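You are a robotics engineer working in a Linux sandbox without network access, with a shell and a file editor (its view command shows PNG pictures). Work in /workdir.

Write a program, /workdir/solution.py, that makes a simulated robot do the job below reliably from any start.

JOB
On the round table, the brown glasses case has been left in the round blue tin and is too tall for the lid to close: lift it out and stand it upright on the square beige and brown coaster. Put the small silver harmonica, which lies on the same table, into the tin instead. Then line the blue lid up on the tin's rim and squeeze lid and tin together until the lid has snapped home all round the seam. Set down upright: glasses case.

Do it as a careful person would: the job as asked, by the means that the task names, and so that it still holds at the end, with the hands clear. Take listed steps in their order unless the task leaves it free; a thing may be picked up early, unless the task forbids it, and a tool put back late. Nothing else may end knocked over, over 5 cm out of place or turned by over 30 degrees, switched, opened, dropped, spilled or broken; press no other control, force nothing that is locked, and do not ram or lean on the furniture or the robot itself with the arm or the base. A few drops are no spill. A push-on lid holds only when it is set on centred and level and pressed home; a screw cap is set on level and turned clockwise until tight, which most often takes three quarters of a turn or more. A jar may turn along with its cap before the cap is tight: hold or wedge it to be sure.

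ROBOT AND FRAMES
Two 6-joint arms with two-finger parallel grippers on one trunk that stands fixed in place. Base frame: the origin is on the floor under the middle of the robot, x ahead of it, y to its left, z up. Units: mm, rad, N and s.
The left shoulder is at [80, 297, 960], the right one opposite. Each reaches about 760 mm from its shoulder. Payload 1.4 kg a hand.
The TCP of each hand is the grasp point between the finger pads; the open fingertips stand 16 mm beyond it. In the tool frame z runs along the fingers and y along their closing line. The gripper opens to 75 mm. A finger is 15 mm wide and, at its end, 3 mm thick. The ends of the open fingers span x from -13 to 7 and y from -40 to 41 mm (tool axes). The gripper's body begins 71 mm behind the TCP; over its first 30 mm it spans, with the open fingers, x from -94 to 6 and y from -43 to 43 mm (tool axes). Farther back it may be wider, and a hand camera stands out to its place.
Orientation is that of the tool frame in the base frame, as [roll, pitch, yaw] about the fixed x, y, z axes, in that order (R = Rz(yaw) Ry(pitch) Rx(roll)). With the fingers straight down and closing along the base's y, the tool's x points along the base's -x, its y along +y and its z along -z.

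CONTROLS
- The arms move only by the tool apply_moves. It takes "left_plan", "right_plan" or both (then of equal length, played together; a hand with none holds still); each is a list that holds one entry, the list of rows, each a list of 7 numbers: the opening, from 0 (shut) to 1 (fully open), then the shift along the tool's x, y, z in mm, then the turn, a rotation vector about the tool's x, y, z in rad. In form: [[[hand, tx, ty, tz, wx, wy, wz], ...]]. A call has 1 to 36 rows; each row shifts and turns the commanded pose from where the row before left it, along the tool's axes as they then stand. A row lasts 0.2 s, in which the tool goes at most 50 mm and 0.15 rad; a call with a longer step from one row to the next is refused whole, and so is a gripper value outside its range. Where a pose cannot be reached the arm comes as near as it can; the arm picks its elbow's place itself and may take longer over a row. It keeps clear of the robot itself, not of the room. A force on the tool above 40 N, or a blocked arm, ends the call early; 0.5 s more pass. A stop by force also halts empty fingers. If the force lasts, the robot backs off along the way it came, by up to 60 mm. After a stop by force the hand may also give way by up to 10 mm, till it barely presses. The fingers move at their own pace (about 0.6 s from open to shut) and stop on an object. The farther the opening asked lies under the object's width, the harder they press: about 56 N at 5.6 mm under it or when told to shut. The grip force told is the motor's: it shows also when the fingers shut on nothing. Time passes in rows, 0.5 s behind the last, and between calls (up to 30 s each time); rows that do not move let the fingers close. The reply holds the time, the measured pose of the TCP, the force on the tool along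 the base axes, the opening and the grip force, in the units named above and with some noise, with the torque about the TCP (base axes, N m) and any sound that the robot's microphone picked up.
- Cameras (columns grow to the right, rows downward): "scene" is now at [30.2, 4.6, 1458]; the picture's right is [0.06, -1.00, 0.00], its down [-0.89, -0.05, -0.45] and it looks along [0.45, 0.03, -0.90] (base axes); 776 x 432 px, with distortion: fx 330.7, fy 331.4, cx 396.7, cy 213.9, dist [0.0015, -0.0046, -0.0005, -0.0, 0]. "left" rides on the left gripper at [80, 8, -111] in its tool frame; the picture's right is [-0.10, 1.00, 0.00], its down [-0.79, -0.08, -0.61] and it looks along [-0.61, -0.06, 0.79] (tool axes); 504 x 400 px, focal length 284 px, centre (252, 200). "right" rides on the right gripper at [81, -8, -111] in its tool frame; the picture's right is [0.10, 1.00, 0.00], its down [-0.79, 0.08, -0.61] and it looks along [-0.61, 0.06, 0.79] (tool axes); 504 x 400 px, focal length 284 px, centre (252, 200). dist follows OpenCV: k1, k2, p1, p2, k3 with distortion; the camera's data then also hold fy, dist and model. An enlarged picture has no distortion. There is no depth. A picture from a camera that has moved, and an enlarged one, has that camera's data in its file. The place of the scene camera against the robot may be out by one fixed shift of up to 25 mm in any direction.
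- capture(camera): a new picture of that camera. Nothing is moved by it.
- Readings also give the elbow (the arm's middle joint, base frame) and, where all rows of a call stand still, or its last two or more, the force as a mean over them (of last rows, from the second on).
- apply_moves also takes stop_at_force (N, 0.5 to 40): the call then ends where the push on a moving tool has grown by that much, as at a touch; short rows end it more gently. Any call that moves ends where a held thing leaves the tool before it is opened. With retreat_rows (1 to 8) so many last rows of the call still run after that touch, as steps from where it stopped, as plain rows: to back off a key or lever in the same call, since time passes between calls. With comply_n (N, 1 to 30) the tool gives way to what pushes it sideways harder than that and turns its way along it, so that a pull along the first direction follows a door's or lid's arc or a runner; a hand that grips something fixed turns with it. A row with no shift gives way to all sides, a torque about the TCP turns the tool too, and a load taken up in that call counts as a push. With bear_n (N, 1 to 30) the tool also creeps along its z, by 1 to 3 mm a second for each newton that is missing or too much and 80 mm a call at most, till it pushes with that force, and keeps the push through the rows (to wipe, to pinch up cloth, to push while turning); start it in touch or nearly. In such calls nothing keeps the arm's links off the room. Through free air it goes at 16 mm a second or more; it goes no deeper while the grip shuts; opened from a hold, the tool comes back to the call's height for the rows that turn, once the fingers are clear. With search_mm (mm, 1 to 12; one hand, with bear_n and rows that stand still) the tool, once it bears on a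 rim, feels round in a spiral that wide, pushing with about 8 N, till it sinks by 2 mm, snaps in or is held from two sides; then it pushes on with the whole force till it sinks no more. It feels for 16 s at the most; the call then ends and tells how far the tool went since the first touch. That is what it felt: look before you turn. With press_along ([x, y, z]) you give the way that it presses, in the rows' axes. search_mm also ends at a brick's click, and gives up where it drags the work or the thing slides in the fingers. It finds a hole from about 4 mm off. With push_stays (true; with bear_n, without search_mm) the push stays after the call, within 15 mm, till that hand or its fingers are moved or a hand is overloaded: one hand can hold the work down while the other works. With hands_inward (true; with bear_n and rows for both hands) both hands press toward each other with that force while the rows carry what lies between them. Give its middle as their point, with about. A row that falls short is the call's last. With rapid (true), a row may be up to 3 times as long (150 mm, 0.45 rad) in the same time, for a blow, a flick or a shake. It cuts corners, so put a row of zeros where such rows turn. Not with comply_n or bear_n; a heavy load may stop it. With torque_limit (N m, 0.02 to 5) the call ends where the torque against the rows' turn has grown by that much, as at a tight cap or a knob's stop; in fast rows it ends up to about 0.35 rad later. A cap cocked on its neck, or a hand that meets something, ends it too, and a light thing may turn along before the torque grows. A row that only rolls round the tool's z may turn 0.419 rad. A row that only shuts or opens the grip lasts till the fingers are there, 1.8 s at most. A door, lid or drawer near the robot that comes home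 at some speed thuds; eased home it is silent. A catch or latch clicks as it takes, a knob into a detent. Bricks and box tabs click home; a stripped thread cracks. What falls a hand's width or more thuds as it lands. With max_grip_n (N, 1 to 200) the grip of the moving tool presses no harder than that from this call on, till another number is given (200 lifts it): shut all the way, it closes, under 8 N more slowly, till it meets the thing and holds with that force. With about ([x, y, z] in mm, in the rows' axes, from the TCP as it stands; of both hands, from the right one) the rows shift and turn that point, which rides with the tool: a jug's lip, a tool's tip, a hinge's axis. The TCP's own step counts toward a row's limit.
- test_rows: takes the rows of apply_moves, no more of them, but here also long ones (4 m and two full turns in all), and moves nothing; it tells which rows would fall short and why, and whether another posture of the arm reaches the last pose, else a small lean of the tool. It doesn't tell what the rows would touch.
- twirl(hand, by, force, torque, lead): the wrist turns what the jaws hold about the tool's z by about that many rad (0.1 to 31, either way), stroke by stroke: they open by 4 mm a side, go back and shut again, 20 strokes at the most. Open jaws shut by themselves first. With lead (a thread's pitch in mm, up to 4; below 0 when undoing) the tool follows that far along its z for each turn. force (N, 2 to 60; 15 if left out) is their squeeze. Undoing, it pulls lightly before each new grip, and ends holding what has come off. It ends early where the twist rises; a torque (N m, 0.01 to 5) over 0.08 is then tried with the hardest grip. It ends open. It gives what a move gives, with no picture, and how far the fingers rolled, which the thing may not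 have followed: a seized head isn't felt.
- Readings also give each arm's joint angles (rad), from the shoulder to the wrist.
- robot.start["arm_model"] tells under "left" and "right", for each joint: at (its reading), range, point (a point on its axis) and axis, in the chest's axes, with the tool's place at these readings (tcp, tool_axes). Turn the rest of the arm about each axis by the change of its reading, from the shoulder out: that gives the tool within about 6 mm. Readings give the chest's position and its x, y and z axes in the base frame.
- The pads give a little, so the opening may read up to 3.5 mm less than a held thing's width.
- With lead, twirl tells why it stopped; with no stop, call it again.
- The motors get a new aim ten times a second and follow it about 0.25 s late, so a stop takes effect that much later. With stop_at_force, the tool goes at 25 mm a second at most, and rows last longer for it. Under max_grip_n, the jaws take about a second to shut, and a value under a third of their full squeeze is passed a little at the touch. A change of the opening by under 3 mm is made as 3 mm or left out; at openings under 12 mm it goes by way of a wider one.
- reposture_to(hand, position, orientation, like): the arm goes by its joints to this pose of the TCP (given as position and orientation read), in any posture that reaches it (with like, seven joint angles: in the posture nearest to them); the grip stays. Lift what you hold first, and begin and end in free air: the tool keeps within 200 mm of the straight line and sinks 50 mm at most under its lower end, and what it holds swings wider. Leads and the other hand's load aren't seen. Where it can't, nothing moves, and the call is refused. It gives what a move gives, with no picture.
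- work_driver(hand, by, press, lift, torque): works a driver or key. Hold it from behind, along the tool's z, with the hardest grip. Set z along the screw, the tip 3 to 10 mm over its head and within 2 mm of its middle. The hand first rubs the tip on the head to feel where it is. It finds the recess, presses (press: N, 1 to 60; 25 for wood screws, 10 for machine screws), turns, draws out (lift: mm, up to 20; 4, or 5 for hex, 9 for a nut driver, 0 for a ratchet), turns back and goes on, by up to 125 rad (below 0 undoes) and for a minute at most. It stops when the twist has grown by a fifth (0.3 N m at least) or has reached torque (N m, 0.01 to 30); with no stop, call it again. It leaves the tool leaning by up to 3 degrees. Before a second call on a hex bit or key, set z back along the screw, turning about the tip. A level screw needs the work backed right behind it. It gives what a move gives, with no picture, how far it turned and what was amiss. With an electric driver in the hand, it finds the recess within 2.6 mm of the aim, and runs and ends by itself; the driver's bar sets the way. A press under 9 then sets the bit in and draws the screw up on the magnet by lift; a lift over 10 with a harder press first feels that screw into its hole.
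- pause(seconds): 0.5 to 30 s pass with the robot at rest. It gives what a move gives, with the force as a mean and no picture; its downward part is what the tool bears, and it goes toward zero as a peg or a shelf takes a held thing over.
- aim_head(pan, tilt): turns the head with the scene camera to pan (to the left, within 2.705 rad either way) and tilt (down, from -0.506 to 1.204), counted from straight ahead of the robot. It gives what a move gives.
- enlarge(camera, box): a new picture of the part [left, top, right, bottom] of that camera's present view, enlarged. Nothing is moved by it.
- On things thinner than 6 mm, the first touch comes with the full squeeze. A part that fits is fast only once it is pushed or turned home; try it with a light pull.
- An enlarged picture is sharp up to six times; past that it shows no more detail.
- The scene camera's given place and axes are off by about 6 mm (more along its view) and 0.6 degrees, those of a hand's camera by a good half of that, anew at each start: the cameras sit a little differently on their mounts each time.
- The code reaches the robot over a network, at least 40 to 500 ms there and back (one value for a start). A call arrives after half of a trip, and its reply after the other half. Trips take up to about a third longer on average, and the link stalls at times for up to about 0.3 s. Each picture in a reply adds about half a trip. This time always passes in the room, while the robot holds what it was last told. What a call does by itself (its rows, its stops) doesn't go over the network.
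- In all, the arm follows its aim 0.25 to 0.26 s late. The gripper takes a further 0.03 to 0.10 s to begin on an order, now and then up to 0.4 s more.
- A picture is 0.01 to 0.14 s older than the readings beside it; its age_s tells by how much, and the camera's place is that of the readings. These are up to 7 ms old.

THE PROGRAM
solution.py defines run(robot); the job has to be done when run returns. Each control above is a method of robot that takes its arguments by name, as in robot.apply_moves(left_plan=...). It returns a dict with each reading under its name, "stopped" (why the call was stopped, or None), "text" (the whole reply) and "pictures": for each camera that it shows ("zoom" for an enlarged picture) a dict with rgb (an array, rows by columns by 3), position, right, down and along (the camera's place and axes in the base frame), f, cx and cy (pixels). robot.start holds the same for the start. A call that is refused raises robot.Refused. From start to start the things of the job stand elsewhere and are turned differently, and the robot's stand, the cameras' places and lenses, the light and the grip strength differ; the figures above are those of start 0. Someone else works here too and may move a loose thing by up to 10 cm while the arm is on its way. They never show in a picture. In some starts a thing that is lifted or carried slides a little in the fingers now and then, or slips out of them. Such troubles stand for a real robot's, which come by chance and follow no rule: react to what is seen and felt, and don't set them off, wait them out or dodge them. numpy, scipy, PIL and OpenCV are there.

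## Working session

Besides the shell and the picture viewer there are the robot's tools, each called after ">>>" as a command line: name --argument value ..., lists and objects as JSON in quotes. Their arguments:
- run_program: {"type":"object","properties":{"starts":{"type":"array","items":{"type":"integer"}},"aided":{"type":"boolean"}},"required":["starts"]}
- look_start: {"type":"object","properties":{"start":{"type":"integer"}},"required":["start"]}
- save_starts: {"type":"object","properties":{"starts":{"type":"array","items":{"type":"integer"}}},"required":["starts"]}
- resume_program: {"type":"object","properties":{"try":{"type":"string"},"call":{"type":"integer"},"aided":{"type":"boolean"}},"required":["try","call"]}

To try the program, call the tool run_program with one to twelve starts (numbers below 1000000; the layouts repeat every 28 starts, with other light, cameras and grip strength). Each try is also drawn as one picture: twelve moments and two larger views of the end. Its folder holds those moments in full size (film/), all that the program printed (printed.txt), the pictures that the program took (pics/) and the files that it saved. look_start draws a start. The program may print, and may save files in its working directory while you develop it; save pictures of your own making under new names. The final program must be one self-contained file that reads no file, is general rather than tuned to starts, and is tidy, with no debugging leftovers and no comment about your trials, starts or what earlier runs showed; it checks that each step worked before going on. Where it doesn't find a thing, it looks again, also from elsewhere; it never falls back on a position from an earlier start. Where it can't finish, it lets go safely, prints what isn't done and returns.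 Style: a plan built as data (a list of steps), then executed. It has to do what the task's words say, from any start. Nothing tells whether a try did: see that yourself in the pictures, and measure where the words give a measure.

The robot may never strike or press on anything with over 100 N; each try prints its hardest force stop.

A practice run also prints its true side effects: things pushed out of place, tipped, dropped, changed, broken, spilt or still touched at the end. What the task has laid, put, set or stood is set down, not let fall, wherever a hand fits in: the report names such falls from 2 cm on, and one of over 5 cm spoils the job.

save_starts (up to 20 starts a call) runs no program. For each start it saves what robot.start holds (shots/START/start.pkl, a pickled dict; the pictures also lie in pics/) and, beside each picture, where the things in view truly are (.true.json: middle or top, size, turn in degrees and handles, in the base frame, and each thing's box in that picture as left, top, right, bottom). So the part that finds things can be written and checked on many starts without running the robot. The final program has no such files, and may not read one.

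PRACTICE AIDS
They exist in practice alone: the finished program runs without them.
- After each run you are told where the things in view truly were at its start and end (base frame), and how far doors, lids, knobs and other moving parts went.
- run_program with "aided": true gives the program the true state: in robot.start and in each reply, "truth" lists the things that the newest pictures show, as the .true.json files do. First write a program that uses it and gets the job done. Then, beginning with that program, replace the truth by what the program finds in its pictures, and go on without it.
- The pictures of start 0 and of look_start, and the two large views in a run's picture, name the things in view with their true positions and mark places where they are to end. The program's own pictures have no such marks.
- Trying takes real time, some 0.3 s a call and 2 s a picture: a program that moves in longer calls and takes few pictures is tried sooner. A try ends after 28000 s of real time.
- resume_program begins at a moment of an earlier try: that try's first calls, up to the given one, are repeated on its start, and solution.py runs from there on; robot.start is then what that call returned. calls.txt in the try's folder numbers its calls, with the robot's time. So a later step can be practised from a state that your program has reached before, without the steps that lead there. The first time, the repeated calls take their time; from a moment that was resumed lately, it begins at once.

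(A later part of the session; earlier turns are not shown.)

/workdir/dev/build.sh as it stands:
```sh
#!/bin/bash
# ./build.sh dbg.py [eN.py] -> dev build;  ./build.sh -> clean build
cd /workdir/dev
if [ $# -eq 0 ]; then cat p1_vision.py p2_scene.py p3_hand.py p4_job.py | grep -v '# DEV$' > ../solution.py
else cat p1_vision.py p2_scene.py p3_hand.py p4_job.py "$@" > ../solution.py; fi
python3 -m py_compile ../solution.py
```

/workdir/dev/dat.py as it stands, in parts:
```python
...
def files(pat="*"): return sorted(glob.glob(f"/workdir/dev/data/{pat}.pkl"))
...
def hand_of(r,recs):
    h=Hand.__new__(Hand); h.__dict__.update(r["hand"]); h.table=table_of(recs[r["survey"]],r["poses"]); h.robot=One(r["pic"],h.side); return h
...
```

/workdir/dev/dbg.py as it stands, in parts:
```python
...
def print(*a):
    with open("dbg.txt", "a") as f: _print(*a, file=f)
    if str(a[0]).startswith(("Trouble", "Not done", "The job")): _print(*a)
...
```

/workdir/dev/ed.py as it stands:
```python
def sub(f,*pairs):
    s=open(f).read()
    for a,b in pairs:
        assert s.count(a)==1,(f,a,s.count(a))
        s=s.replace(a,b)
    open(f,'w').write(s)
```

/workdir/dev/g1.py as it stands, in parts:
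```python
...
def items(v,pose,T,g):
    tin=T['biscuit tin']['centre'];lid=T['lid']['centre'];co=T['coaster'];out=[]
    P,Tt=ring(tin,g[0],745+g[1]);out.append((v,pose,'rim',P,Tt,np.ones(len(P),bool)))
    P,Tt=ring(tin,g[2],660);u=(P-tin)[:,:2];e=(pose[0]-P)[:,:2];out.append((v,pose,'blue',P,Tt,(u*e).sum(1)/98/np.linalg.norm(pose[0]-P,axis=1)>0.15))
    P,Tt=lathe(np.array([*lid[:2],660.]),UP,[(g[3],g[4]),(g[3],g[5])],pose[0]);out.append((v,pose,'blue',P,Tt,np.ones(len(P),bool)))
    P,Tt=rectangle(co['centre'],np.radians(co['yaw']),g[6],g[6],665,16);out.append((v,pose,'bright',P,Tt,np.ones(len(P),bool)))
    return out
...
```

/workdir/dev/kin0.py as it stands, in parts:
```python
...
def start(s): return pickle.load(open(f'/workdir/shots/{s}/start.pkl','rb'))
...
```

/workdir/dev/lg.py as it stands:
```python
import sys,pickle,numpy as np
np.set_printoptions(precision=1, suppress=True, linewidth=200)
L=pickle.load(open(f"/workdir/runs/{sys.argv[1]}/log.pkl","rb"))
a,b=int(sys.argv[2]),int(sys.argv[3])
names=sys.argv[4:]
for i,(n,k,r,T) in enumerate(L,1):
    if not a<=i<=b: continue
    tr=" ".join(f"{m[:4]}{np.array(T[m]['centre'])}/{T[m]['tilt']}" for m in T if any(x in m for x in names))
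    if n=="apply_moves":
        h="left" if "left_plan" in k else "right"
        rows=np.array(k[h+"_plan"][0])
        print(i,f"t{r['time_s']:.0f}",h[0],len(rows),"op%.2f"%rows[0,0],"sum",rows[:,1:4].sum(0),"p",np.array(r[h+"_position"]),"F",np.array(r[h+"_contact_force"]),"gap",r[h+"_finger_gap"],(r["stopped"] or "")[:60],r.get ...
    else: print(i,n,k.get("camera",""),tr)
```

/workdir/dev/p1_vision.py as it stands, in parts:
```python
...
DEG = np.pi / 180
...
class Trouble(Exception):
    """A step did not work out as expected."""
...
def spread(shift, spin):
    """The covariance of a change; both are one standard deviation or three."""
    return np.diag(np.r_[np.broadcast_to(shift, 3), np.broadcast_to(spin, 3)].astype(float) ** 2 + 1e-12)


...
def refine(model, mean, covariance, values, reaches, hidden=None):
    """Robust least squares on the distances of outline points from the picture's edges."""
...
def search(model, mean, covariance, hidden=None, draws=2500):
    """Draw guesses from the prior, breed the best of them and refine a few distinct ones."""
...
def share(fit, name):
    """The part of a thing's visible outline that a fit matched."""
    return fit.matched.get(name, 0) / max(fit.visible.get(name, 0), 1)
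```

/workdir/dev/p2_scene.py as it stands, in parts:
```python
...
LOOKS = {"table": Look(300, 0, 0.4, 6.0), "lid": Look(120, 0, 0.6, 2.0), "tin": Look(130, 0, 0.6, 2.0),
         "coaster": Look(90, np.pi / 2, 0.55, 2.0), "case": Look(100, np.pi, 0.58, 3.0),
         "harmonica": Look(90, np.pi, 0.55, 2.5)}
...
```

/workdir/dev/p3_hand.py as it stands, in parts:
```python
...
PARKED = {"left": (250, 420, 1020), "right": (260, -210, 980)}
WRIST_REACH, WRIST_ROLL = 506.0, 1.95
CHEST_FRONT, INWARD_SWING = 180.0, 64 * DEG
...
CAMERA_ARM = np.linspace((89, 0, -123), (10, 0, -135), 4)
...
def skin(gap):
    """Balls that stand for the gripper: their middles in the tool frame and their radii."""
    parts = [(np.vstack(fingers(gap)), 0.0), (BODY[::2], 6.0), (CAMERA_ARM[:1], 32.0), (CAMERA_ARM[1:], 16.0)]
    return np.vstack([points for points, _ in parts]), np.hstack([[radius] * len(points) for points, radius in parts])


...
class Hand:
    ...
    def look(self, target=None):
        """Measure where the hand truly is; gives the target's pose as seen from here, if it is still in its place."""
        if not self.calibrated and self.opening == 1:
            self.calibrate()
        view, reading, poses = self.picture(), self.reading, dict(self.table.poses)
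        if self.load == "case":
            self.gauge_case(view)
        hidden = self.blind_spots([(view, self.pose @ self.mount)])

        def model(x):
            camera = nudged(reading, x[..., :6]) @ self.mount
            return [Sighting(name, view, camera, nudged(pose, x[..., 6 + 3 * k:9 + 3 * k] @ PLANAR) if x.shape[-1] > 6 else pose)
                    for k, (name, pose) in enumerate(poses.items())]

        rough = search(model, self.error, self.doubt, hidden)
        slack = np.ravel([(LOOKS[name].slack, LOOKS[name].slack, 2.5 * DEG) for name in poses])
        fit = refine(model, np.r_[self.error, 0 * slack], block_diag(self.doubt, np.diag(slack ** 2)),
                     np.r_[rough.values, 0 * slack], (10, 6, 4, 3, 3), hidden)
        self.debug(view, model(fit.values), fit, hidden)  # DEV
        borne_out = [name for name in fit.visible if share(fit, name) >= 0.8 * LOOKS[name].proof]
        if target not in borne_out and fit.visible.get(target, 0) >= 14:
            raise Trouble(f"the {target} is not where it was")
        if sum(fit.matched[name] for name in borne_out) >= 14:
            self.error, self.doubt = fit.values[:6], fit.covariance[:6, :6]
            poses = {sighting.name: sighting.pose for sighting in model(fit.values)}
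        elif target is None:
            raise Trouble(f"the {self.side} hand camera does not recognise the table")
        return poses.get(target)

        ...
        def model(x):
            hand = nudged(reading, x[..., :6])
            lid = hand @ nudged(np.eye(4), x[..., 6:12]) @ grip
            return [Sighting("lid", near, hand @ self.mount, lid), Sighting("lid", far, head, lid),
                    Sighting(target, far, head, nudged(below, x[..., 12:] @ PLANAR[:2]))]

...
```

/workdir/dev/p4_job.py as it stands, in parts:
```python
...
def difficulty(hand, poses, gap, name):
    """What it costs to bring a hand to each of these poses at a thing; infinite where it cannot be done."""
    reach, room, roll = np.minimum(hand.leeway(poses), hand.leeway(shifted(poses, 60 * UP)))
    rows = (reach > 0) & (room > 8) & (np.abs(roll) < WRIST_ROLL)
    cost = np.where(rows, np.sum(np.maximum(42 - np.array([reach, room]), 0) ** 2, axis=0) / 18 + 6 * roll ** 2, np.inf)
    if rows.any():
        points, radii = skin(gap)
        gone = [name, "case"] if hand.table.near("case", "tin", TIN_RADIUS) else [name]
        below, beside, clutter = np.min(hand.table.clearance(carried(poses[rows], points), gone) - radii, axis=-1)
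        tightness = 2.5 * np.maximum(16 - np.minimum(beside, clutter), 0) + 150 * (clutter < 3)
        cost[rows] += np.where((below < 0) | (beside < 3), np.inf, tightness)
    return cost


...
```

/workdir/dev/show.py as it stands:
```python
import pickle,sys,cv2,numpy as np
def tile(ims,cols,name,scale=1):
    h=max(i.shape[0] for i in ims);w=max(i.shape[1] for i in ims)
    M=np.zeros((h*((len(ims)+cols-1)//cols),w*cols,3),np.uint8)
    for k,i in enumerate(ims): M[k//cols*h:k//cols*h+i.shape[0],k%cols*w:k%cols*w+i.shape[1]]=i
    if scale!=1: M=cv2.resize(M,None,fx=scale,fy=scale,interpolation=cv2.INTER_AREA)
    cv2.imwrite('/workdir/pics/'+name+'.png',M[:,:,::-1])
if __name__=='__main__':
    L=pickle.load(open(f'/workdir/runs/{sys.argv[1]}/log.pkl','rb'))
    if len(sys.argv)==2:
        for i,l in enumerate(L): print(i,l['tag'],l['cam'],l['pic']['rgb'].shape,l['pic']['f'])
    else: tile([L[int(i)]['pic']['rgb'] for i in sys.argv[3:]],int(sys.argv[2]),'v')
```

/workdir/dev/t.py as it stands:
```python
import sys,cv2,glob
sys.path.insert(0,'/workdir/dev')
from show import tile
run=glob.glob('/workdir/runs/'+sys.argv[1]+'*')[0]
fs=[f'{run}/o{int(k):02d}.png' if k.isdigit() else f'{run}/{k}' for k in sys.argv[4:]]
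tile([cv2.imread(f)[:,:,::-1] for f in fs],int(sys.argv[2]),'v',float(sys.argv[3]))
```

```bash
cd /workdir/dev && python3 t.py 018_start5 2 1.4 4 5 && python3 lg.py 018_start5 17 24 harm; python3 - <<'E'
import json,glob,numpy as np
for s in range(28):
    f=glob.glob(f"/workdir/shots/{s}/**/*scene*.true.json",recursive=True)
    if not f: print(s,"none"); continue
    T=json.load(open(f[0]))
    T=T if isinstance(T,list) else T.get("things",T)
    d={t["name"]:t for t in T if "centre" in t}
    h=d.get("harmonica"); t=d.get("biscuit tin")
    if not h: print(s,"no harm"); continue
    c=np.array(h["centre"][:2]); 
    o=[]
    for sh in ((60,300),(60,-300)):
        v=c-sh; b=np.degrees(np.arctan2(v[1],v[0])); o.append(f"d{np.linalg.norm(v):.0f} tw{(h['yaw']-b+90)%180-90:.0f}")
    print(s,t["centre"][:2],c,h["yaw"],o, "rel",c-t["centre"][:2])
E
```

```text
17 t24 r 13 op1.00 sum [-123.2  124.2   66.8] p [331.5 -51.8 910.5] F [-7.7 -6.5 -1.8] gap 75.0   harm[677.  17. 670.]/0
18 enlarge right harm[677.  17. 670.]/0
19 capture right harm[677.  17. 670.]/0
20 t29 r 13 op1.00 sum [ 127.3 -117.1  -72.8] p [ 266.5 -209.3  986.9] F [2.2 1.6 1. ] gap 75.0   harm[677.  17. 670.]/0
21 t37 r 21 op0.99 sum [-295.3   58.1  377.4] p [645.4 -35.3 728. ] F [-8.4 -2.5  2.4] gap 75.0   harm[677.  17. 670.]/0
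22 capture right harm[677.  17. 670.]/0
23 t40 r 7 op0.99 sum [ 6.4 -1.  31.3] p [658.6 -29.6 698.6] F [1.8 1.1 0.6] gap 75.0   harm[677.  17. 670.]/0
24 capture right harm[677.  17. 670.]/0
0 [480.0, 230.0] [627. -46.] -169.0 ['d664 tw42', 'd621 tw-13'] rel [ 147. -276.]
1 [430.0, 280.0] [561.  68.] 32.0 ['d552 tw57', 'd622 tw-4'] rel [ 131. -212.]
2 [380.0, 280.0] [595.  17.] 73.0 ['d605 tw-79', 'd622 tw42'] rel [ 215. -263.]
3 [430.0, 230.0] [573. -48.] -151.0 ['d620 tw63', 'd572 tw3'] rel [ 143. -278.]
4 [430.0, 230.0] [596. -44.] -2.0 ['d637 tw31', 'd594 tw-28'] rel [ 166. -274.]
5 [480.0, 280.0] [677.  17.] 60.0 ['d679 tw85', 'd694 tw33'] rel [ 197. -263.]
6 [430.0, 230.0] [571.   3.] -95.0 ['d591 tw-65', 'd594 tw54'] rel [ 141. -227.]
7 [430.0, 230.0] [595. -17.] 178.0 ['d622 tw29', 'd605 tw-30'] rel [ 165. -247.]
8 [480.0, 230.0] [651. -31.] -152.0 ['d677 tw57', 'd649 tw4'] rel [ 171. -261.]
9 [430.0, 230.0] [534. -59.] 75.0 ['d595 tw-68', 'd532 tw48'] rel [ 104. -289.]
10 [430.0, 230.0] [549. -35.] -70.0 ['d593 tw-36', 'd556 tw82'] rel [ 119. -265.]
11 [380.0, 280.0] [588.  -6.] 157.0 ['d610 tw7', 'd604 tw-52'] rel [ 208. -286.]
12 [480.0, 230.0] [590. -28.] -86.0 ['d623 tw-54', 'd596 tw67'] rel [ 110. -258.]
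13 [480.0, 230.0] [609. -67.] -9.0 ['d660 tw25', 'd596 tw-32'] rel [ 129. -297.]
14 [380.0, 230.0] [535. -25.] 69.0 ['d576 tw-77', 'd549 tw39'] rel [ 155. -255.]
15 [430.0, 230.0] [580. -68.] 76.0 ['d637 tw-69', 'd569 tw52'] rel [ 150. -298.]
16 [480.0, 230.0] [618. -40.] -8.0 ['d653 tw23', 'd616 tw-33'] rel [ 138. -270.]
17 [380.0, 280.0] [550.  12.] 165.0 ['d568 tw15', 'd581 tw-47'] rel [ 170. -268.]
18 [430.0, 230.0] [534. -65.] -72.0 ['d598 tw-34', 'd529 tw82'] rel [ 104. -295.]
19 [430.0, 280.0] [566.  60.] -52.0 ['d560 tw-27', 'd621 tw-87'] rel [ 136. -220.]
20 [430.0, 230.0] [630. -30.] -1.0 ['d659 tw29', 'd631 tw-26'] rel [ 200. -260.]
21 [480.0, 230.0] [578.   7.] 102.0 ['d595 tw-49', 'd602 tw71'] rel [  98. -223.]
22 [380.0, 230.0] [592. -33.] -112.0 ['d628 tw-80', 'd595 tw41'] rel [ 212. -263.]
23 [430.0, 280.0] [566.  77.] -158.0 ['d553 tw46', 'd631 tw-15'] rel [ 136. -203.]
24 [430.0, 230.0] [563.  19.] 164.0 ['d576 tw13', 'd596 tw-48'] rel [ 133. -211.]
25 [380.0, 280.0] [508.  13.] 89.0 ['d532 tw-58', 'd547 tw54'] rel [ 128. -267.]
26 [480.0, 280.0] [659.  15.] 22.0 ['d663 tw47', 'd677 tw-6'] rel [ 179. -265.]
27 [380.0, 230.0] [601. -44.] 130.0 ['d641 tw-18', 'd599 tw-75'] rel [ 221. -274.]
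```

View /workdir/pics/v.png

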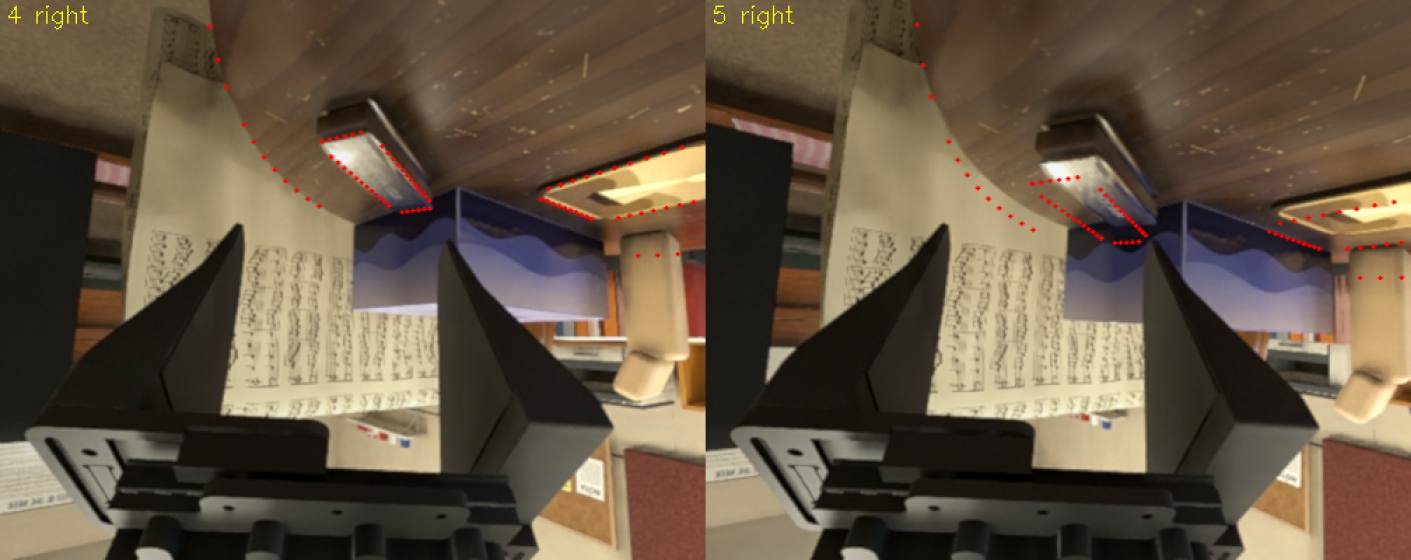

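```bash
cd /workdir/dev && cat dat.py mkdata.py | head -80; python3 - <<'E'
import pickle,numpy as np
L=pickle.load(open("/workdir/runs/018_start5/log.pkl","rb"))
for i in (20,21,22,23,24):
    n,k,r,T=L[i-1]
    print(i,n,r.get("right_joint angles"),r.get("right_elbow"),r.get("right_position"),r.get("right_orientation"),[ (c,p.get("age_s")) for c,p in r.get("pictures",{}).items()], r["time_s"])
print(L[22][2]["text"])
S=pickle.load(open("/workdir/runs/018_start5/start.pkl","rb"))
print(S["arm_model"]["right"])
E
```

```text
import glob,pickle,os,sys
os.environ["OMP_NUM_THREADS"]=os.environ["OPENBLAS_NUM_THREADS"]="1"
exec("".join(l for f in ("p1_vision.py","p2_scene.py","p3_hand.py","p4_job.py") for l in open("/workdir/dev/"+f) if not l.rstrip().endswith("# DEV")))
np.set_printoptions(precision=2, suppress=True, linewidth=200)
NAMES = {"tin": "biscuit tin", "lid": "lid", "coaster": "coaster", "case": "glasses case", "harmonica": "harmonica"}
def files(pat="*"): return sorted(glob.glob(f"/workdir/dev/data/{pat}.pkl"))
def table_of(s,poses=None):
    t=Table.__new__(Table); t.poses=dict(s["poses"]); t.camera=s["camera"]; t.lens=s["lens"]; t.overview=View(s["pics"][0]); t.free_width=None; t.map_clutter()
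    if poses: t.poses=dict(poses)
    return t
class One:
    def __init__(s,pic,side): s.r={"pictures":{side:pic}}
    def capture(s,**k): return s.r
def hand_of(r,recs):
    h=Hand.__new__(Hand); h.__dict__.update(r["hand"]); h.table=table_of(recs[r["survey"]],r["poses"]); h.robot=One(r["pic"],h.side); return h
def true_place(r,name,t):
    T=r["truth"]; u=T["biscuit tin"]["centre"]; m=T[NAMES[name]]
    return t.place("tin")+np.r_[m["centre"][0]-u[0],m["centre"][1]-u[1],m["foot_top_z"][0]-660]
import sys,glob,pickle,os,copy,tempfile,numpy as np
from multiprocessing import Pool
def one(d):
    L=pickle.load(open(d+"/log.pkl","rb")); S=pickle.load(open(d+"/start.pkl","rb"))
    src=open(d+"/solution.py").read().split("# ======== dev harness")[0]
    G={}; exec(compile(src,"sol","exec"),G)
    class R:
        start=S; n=0
        class Refused(Exception): pass
        def __getattr__(s,name):
            def call(**k):
                n,_,r,T=L[s.n]; assert n==name,(d,s.n,n,name); s.n+=1; return r
            return call
    rob=R(); recs=[]
    H,J=G["Hand"],G["Job"]
    H.debug=lambda *a,**k:None; G["print"]=lambda *a:None
    def rep(job,missing):
        t=job.table
        pics=[]; k=rob.n-1
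        while L[k][0]=="enlarge": pics.insert(0,L[k][2]["pictures"]["zoom"]); k-=1
        recs.append(dict(kind="survey",call=rob.n,poses=dict(t.poses),camera=t.camera,pics=pics,overview=t.overview.rgb,truth=L[rob.n-1][3],lens=t.lens))
    J.report=rep
    look=H.look
    def l(h,target=None):
        if not h.calibrated and h.opening==1: h.calibrate()
        rec=dict(kind="look",call=rob.n+1,target=target,hand={k:copy.copy(v) for k,v in h.__dict__.items() if k not in("robot","table")},poses=dict(h.table.poses),camera=h.table.camera,pic=L[rob.n][2]["pictures"][h.side],truth=L[rob.n][3],survey=max(i for i,r in enumerate(recs) if r["kind"]=="survey"))
        rec["hand"]["reply"]={k:v for k,v in h.reply.items() if k not in("pictures","truth")}
        recs.append(rec); rec["result"]="trouble"
        rec["result"]=look(h,target); rec["error"]=h.error
        return rec["result"]
    H.look=l
    try: G["run"](rob)
    except Exception as e: print(d,"stopped",repr(e)[:100])
    pickle.dump(recs,open("data/"+d.split("/")[-1]+".pkl","wb")); return d[-12:],len(recs),rob.n==len(L)
if __name__=="__main__":
    ds=[d for run in sys.argv[1:] for d in sorted(glob.glob(f"/workdir/runs/{int(run):03d}_start*"))]
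    with Pool(os.cpu_count()) as p: print(p.map(one,ds,1))
20 apply_moves [0.34, -0.04, 0.0, 1.834, 1.326, 1.559, 0.335] [68.8, -296.9, 1224.1] [266.5, -209.3, 986.9] [3.123, 0.014, -3.138] [] 29.2
21 apply_moves [0.4, 1.377, 0.0, 0.723, 0.34, 1.438, -0.127] [317.2, -191.9, 1010.9] [645.4, -35.3, 728.0] [3.117, 0.712, -2.576] [] 36.9Traceback (most recent call last):
  File "<stdin>", line 5, in <module>
KeyError: 'time_s'
```

```bash
cd /workdir/dev && python3 mkdata.py 18; python3 - <<'E'
import pickle,numpy as np
L=pickle.load(open("/workdir/runs/018_start5/log.pkl","rb"))
for i in (21,22,23,24):
    n,k,r,T=L[i-1]
    print(i,n,r.get("right_joint angles"),r.get("right_elbow"),r.get("right_position"),r.get("right_orientation"),[ (c,p.get("age_s")) for c,p in r.get("pictures",{}).items()], r.get("time_s"))
print(L[22][2]["text"])
S=pickle.load(open("/workdir/runs/018_start5/start.pkl","rb"))
print(S["arm_model"]["right"])
E
cat > v1.py <<'E'
from dat import *
recs=pickle.load(open("data/018_start5.pkl","rb"))
for r in recs:
    if r["kind"]=="look" and r["target"]:
        for extra in (spread(0,0),spread(8,2.5*DEG)):
            h=hand_of(r,recs); e=h.error.copy(); print("sd",np.sqrt(np.diag(h.doubt))*[1,1,1,57,57,57]); h.doubt=h.doubt+extra
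            try: p=h.look(r["target"]); print(r["call"],e*[1,1,1,57,57,57],h.error*[1,1,1,57,57,57],p[:3,3])
            except Trouble as t: print(t)
E
python3 v1.py
```

```text
[('/018_start10', 31, True), ('/018_start11', 33, True), ('/018_start12', 37, True), ('s/018_start2', 32, True), ('s/018_start5', 19, True), ('s/018_start6', 28, True)]
21 apply_moves [0.4, 1.377, 0.0, 0.723, 0.34, 1.438, -0.127] [317.2, -191.9, 1010.9] [645.4, -35.3, 728.0] [3.117, 0.712, -2.576] [] 36.9
22 capture None None None None [('right', 0.023)] None
23 apply_moves [0.403, 1.569, 0.0, 0.456, 0.394, 1.449, -0.145] [321.1, -189.1, 960.0] [658.6, -29.6, 698.6] [-3.136, 0.733, -2.546] [] 39.8
24 capture None None None None [('right', 0.014)] None
time_s: 39.8
left_position: [252.0, 423.7, 1024.9]
left_orientation: [3.14, 0.0, 3.14]
left_contact_force: [0.7, 0.5, -1.6]
left_moment: [0.06, 0.0, 0.03]
left_finger_gap: 75.0
left_grasp_force: 0.0
left_joint angles: [-0.482, -0.009, 0.0, 1.656, 1.494, 1.573, -0.483]
left_elbow: [76.0, 308.1, 1224.1]
right_position: [658.6, -29.6, 698.6]
right_orientation: [-3.136, 0.733, -2.546]
right_contact_force: [1.8, 1.1, 0.6]
right_moment: [0.03, 0.12, -0.01]
right_finger_gap: 75.0
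right_grasp_force: 0.0
right_joint angles: [0.403, 1.569, 0.0, 0.456, 0.394, 1.449, -0.145]
right_elbow: [321.1, -189.1, 960.0]
right joints allow a turn about the tool's z of: [2.269, -1.92]
chest position: [0.2, -0.2, 959.9]
chest axes: [[1.0, 0.0, 0.0], [0.0, 1.0, 0.0], [0.0, 0.0, 1.0]]
head pan, tilt: [0.25, 1.052]
{'at': [0.8402, 0.43563, 0.0, 1.37026, 1.34582, 1.57813, 0.83305], 'range': [[-2.58309, 3.01942], [-1.53589, 2.05949], [0.0, 0.0], [0.03491, 3.05433], [-1.53589, 1.53589], [0.03491, 3.10669], [-2.05949, 2.05949]], 'point': [[60.0, -300.0, -40.9], [73.3, -285.1, 0.0], [73.3, -285.1, 0.0], [147.7, -202.1, 239.3], [316.0, -14.3, 240.6], [341.9, 14.6, 166.2], [315.5, -15.3, 131.3]], 'axis': [[0.0, 0.0, 1.0], [-0.7447, 0.6674, 0.0], [0.0, 0.0, 0.0], [-0.7447, 0.6674, 0.0], [-0.7447, 0.6674, 0.0], [-0.6673, -0.7447, 0.0102], [-0.0013, -0.0125, -0.9999]], 'slides': [False, False, False, False, False, False, False], 'tcp': [271.3, -17.2, 0.4], 'tool_axes': [[-1.0, -0.0071, 0.0014], [-0.0071, 0.9999, -0.0125], [-0.0013, -0.0125, -0.9999]]}
sd [7.74 7.62 7.34 1.57 1.58 1.65]
22 [11.67 -0.24 22.67  0.11 -2.71 -3.54] [-2.17 -0.63 26.13  1.78 -1.99 -3.72] [681.73  11.27 676.7 ]
sd [7.74 7.62 7.34 1.57 1.58 1.65]
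22 [11.67 -0.24 22.67  0.11 -2.71 -3.54] [-4.2  -1.92 26.95  1.72 -1.96 -4.  ] [681.32  10.87 676.7 ]
sd [3.82 3.13 2.4  0.49 0.66 0.96]
the harmonica is not where it was
sd [3.82 3.13 2.4  0.49 0.66 0.96]
24 [-2.12 -0.94 26.1   1.83 -1.99 -3.69] [-0.16 -4.43 37.99  2.96 -3.27 -3.95] [680.85  10.19 676.7 ]
```

```bash
cd /workdir/dev && cat ed.py && python3 - <<'E'
from ed import sub
sub("p3_hand.py",
("WRIST_REACH, WRIST_ROLL = 506.0, 1.95","WRIST_REACH, WRIST_ROLL = 513.0, 1.95"),
("(CAMERA_ARM[:1], 32.0)","(CAMERA_ARM[:1], 26.0)"),
('''        rough = search(model, self.error, self.doubt, hidden)
        slack = np.ravel([(LOOKS[name].slack, LOOKS[name].slack, 2.5 * DEG) for name in poses])
        fit = refine(model, np.r_[self.error, 0 * slack], block_diag(self.doubt, np.diag(slack ** 2)),
                     np.r_[rough.values, 0 * slack], (10, 6, 4, 3, 3), hidden)
        self.debug(view, model(fit.values), fit, hidden)  # DEV
        borne_out = [name for name in fit.visible if share(fit, name) >= 0.8 * LOOKS[name].proof]
        if target not in borne_out and fit.visible.get(target, 0) >= 14:
            raise Trouble(f"the {target} is not where it was")
''','''        slack = np.ravel([(LOOKS[name].slack, LOOKS[name].slack, 2.5 * DEG) for name in poses])
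        for doubt in (self.doubt, self.doubt + spread(7, 2 * DEG)):
            rough = search(model, self.error, doubt, hidden)
            fit = refine(model, np.r_[self.error, 0 * slack], block_diag(doubt, np.diag(slack ** 2)),
                         np.r_[rough.values, 0 * slack], (10, 6, 4, 3, 3), hidden)
            self.debug(view, model(fit.values), fit, hidden)  # DEV
            borne_out = [name for name in fit.visible if share(fit, name) >= 0.8 * LOOKS[name].proof]
            if sum(fit.matched.values()) > 0.65 * sum(fit.visible.values()):
                break
        if target not in borne_out and fit.visible.get(target, 0) >= 14:
            raise Trouble(f"the {target} is not where it was")
'''))
sub("p4_job.py",
("np.sum(np.maximum(42 - np.array([reach, room]), 0) ** 2, axis=0) / 18","np.sum(np.maximum([49 - reach, 42 - room], 0) ** 2, axis=0) / 18"))
E
cat u5.py; cat > v2.py <<'E'
from dat import *
import collections
from multiprocessing import Pool
def one(f):
    recs=pickle.load(open(f,"rb")); out=[]
    for r in recs:
        if r["kind"]=="look":
            h=hand_of(r,recs); h.__dict__.setdefault("holds_firmly",False); h.__dict__.setdefault("sounds",[])
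            fits=[]; H=Hand
            global refine
            try: p=h.look(r["target"]); res=h.error
            except Trouble as t: res=str(t)
            old=r.get("error") if not isinstance(r["result"],str) else "trouble"
            if isinstance(res,str) or isinstance(old,str) or norm((res-old)[:3])>3:
                out.append(f"{f[-16:]} c{r['call']} {r['target']} old {old if isinstance(old,str) else old*[1,1,1,57,57,57]} new {res if isinstance(res,str) else res*[1,1,1,57,57,57]}")
    return out
with Pool(2) as p:
    for o in p.imap(one,files(sys.argv[1])): 
        for l in o: print(l)
E
time python3 v2.py '018*'
```

```text
def sub(f,*pairs):
    s=open(f).read()
    for a,b in pairs:
        assert s.count(a)==1,(f,a,s.count(a))
        s=s.replace(a,b)
    open(f,'w').write(s)
from dat import *
import time
np.set_printoptions(precision=0)
def show(w,pose,lm):
    if w is None: return "None"
    h=w.hand; c=h.coordinates(pose@w.hold); g=h.table.poses[lm]@w.goal@w.settled
    return f"{h.side[0]} c{w.cost:.0f} g{w.gap} y{c[3]/DEG:.0f} t{c[4]/DEG:.0f} tw{(yaw_of(w.hold)-yaw_of(w.settled))/DEG%360:.0f} o{w.hold[0,3]:.0f} lee{h.leeway(pose@w.hold)[:2]}{h.leeway(g)[:2]}"
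for f in files(*sys.argv[1:]):
    recs=pickle.load(open(f,"rb")); t0=time.time()
    job=Job.__new__(Job); job.table=t=table_of(recs[0]); job.hands=[]
    for r in recs[1:3]:
        h=hand_of(r,recs); h.table=t; h.error=r["error"]; job.hands.append(h)
    job.left,job.right=job.hands
    out=[]
    job.transfer=lambda n,w,lm:(out.append(n[:3]+" "+show(w,t.poses[n],lm)),w and t.poses.__setitem__(n,t.poses[lm]@w.goal))
    if not job.harmonica_is_in_reach(): job.fetch_harmonica()
    job.stand_case(); job.stow_harmonica()
    print(f[-11:-4],*out,f"{time.time()-t0:.0f}s",sep=" | ")
/018_start10.pkl c22 harmonica old trouble new the harmonica is not where it was
a/018_start5.pkl c24 harmonica old trouble new [-0.14 -4.26 37.97  2.95 -3.26 -3.98]
a/018_start6.pkl c22 harmonica old trouble new the harmonica is not where it was
real	0m26.322s
user	0m35.041s
sys	0m2.953s
```

```bash
cd /workdir/dev && ./build.sh dbg.py
```

```text
(no output)
```

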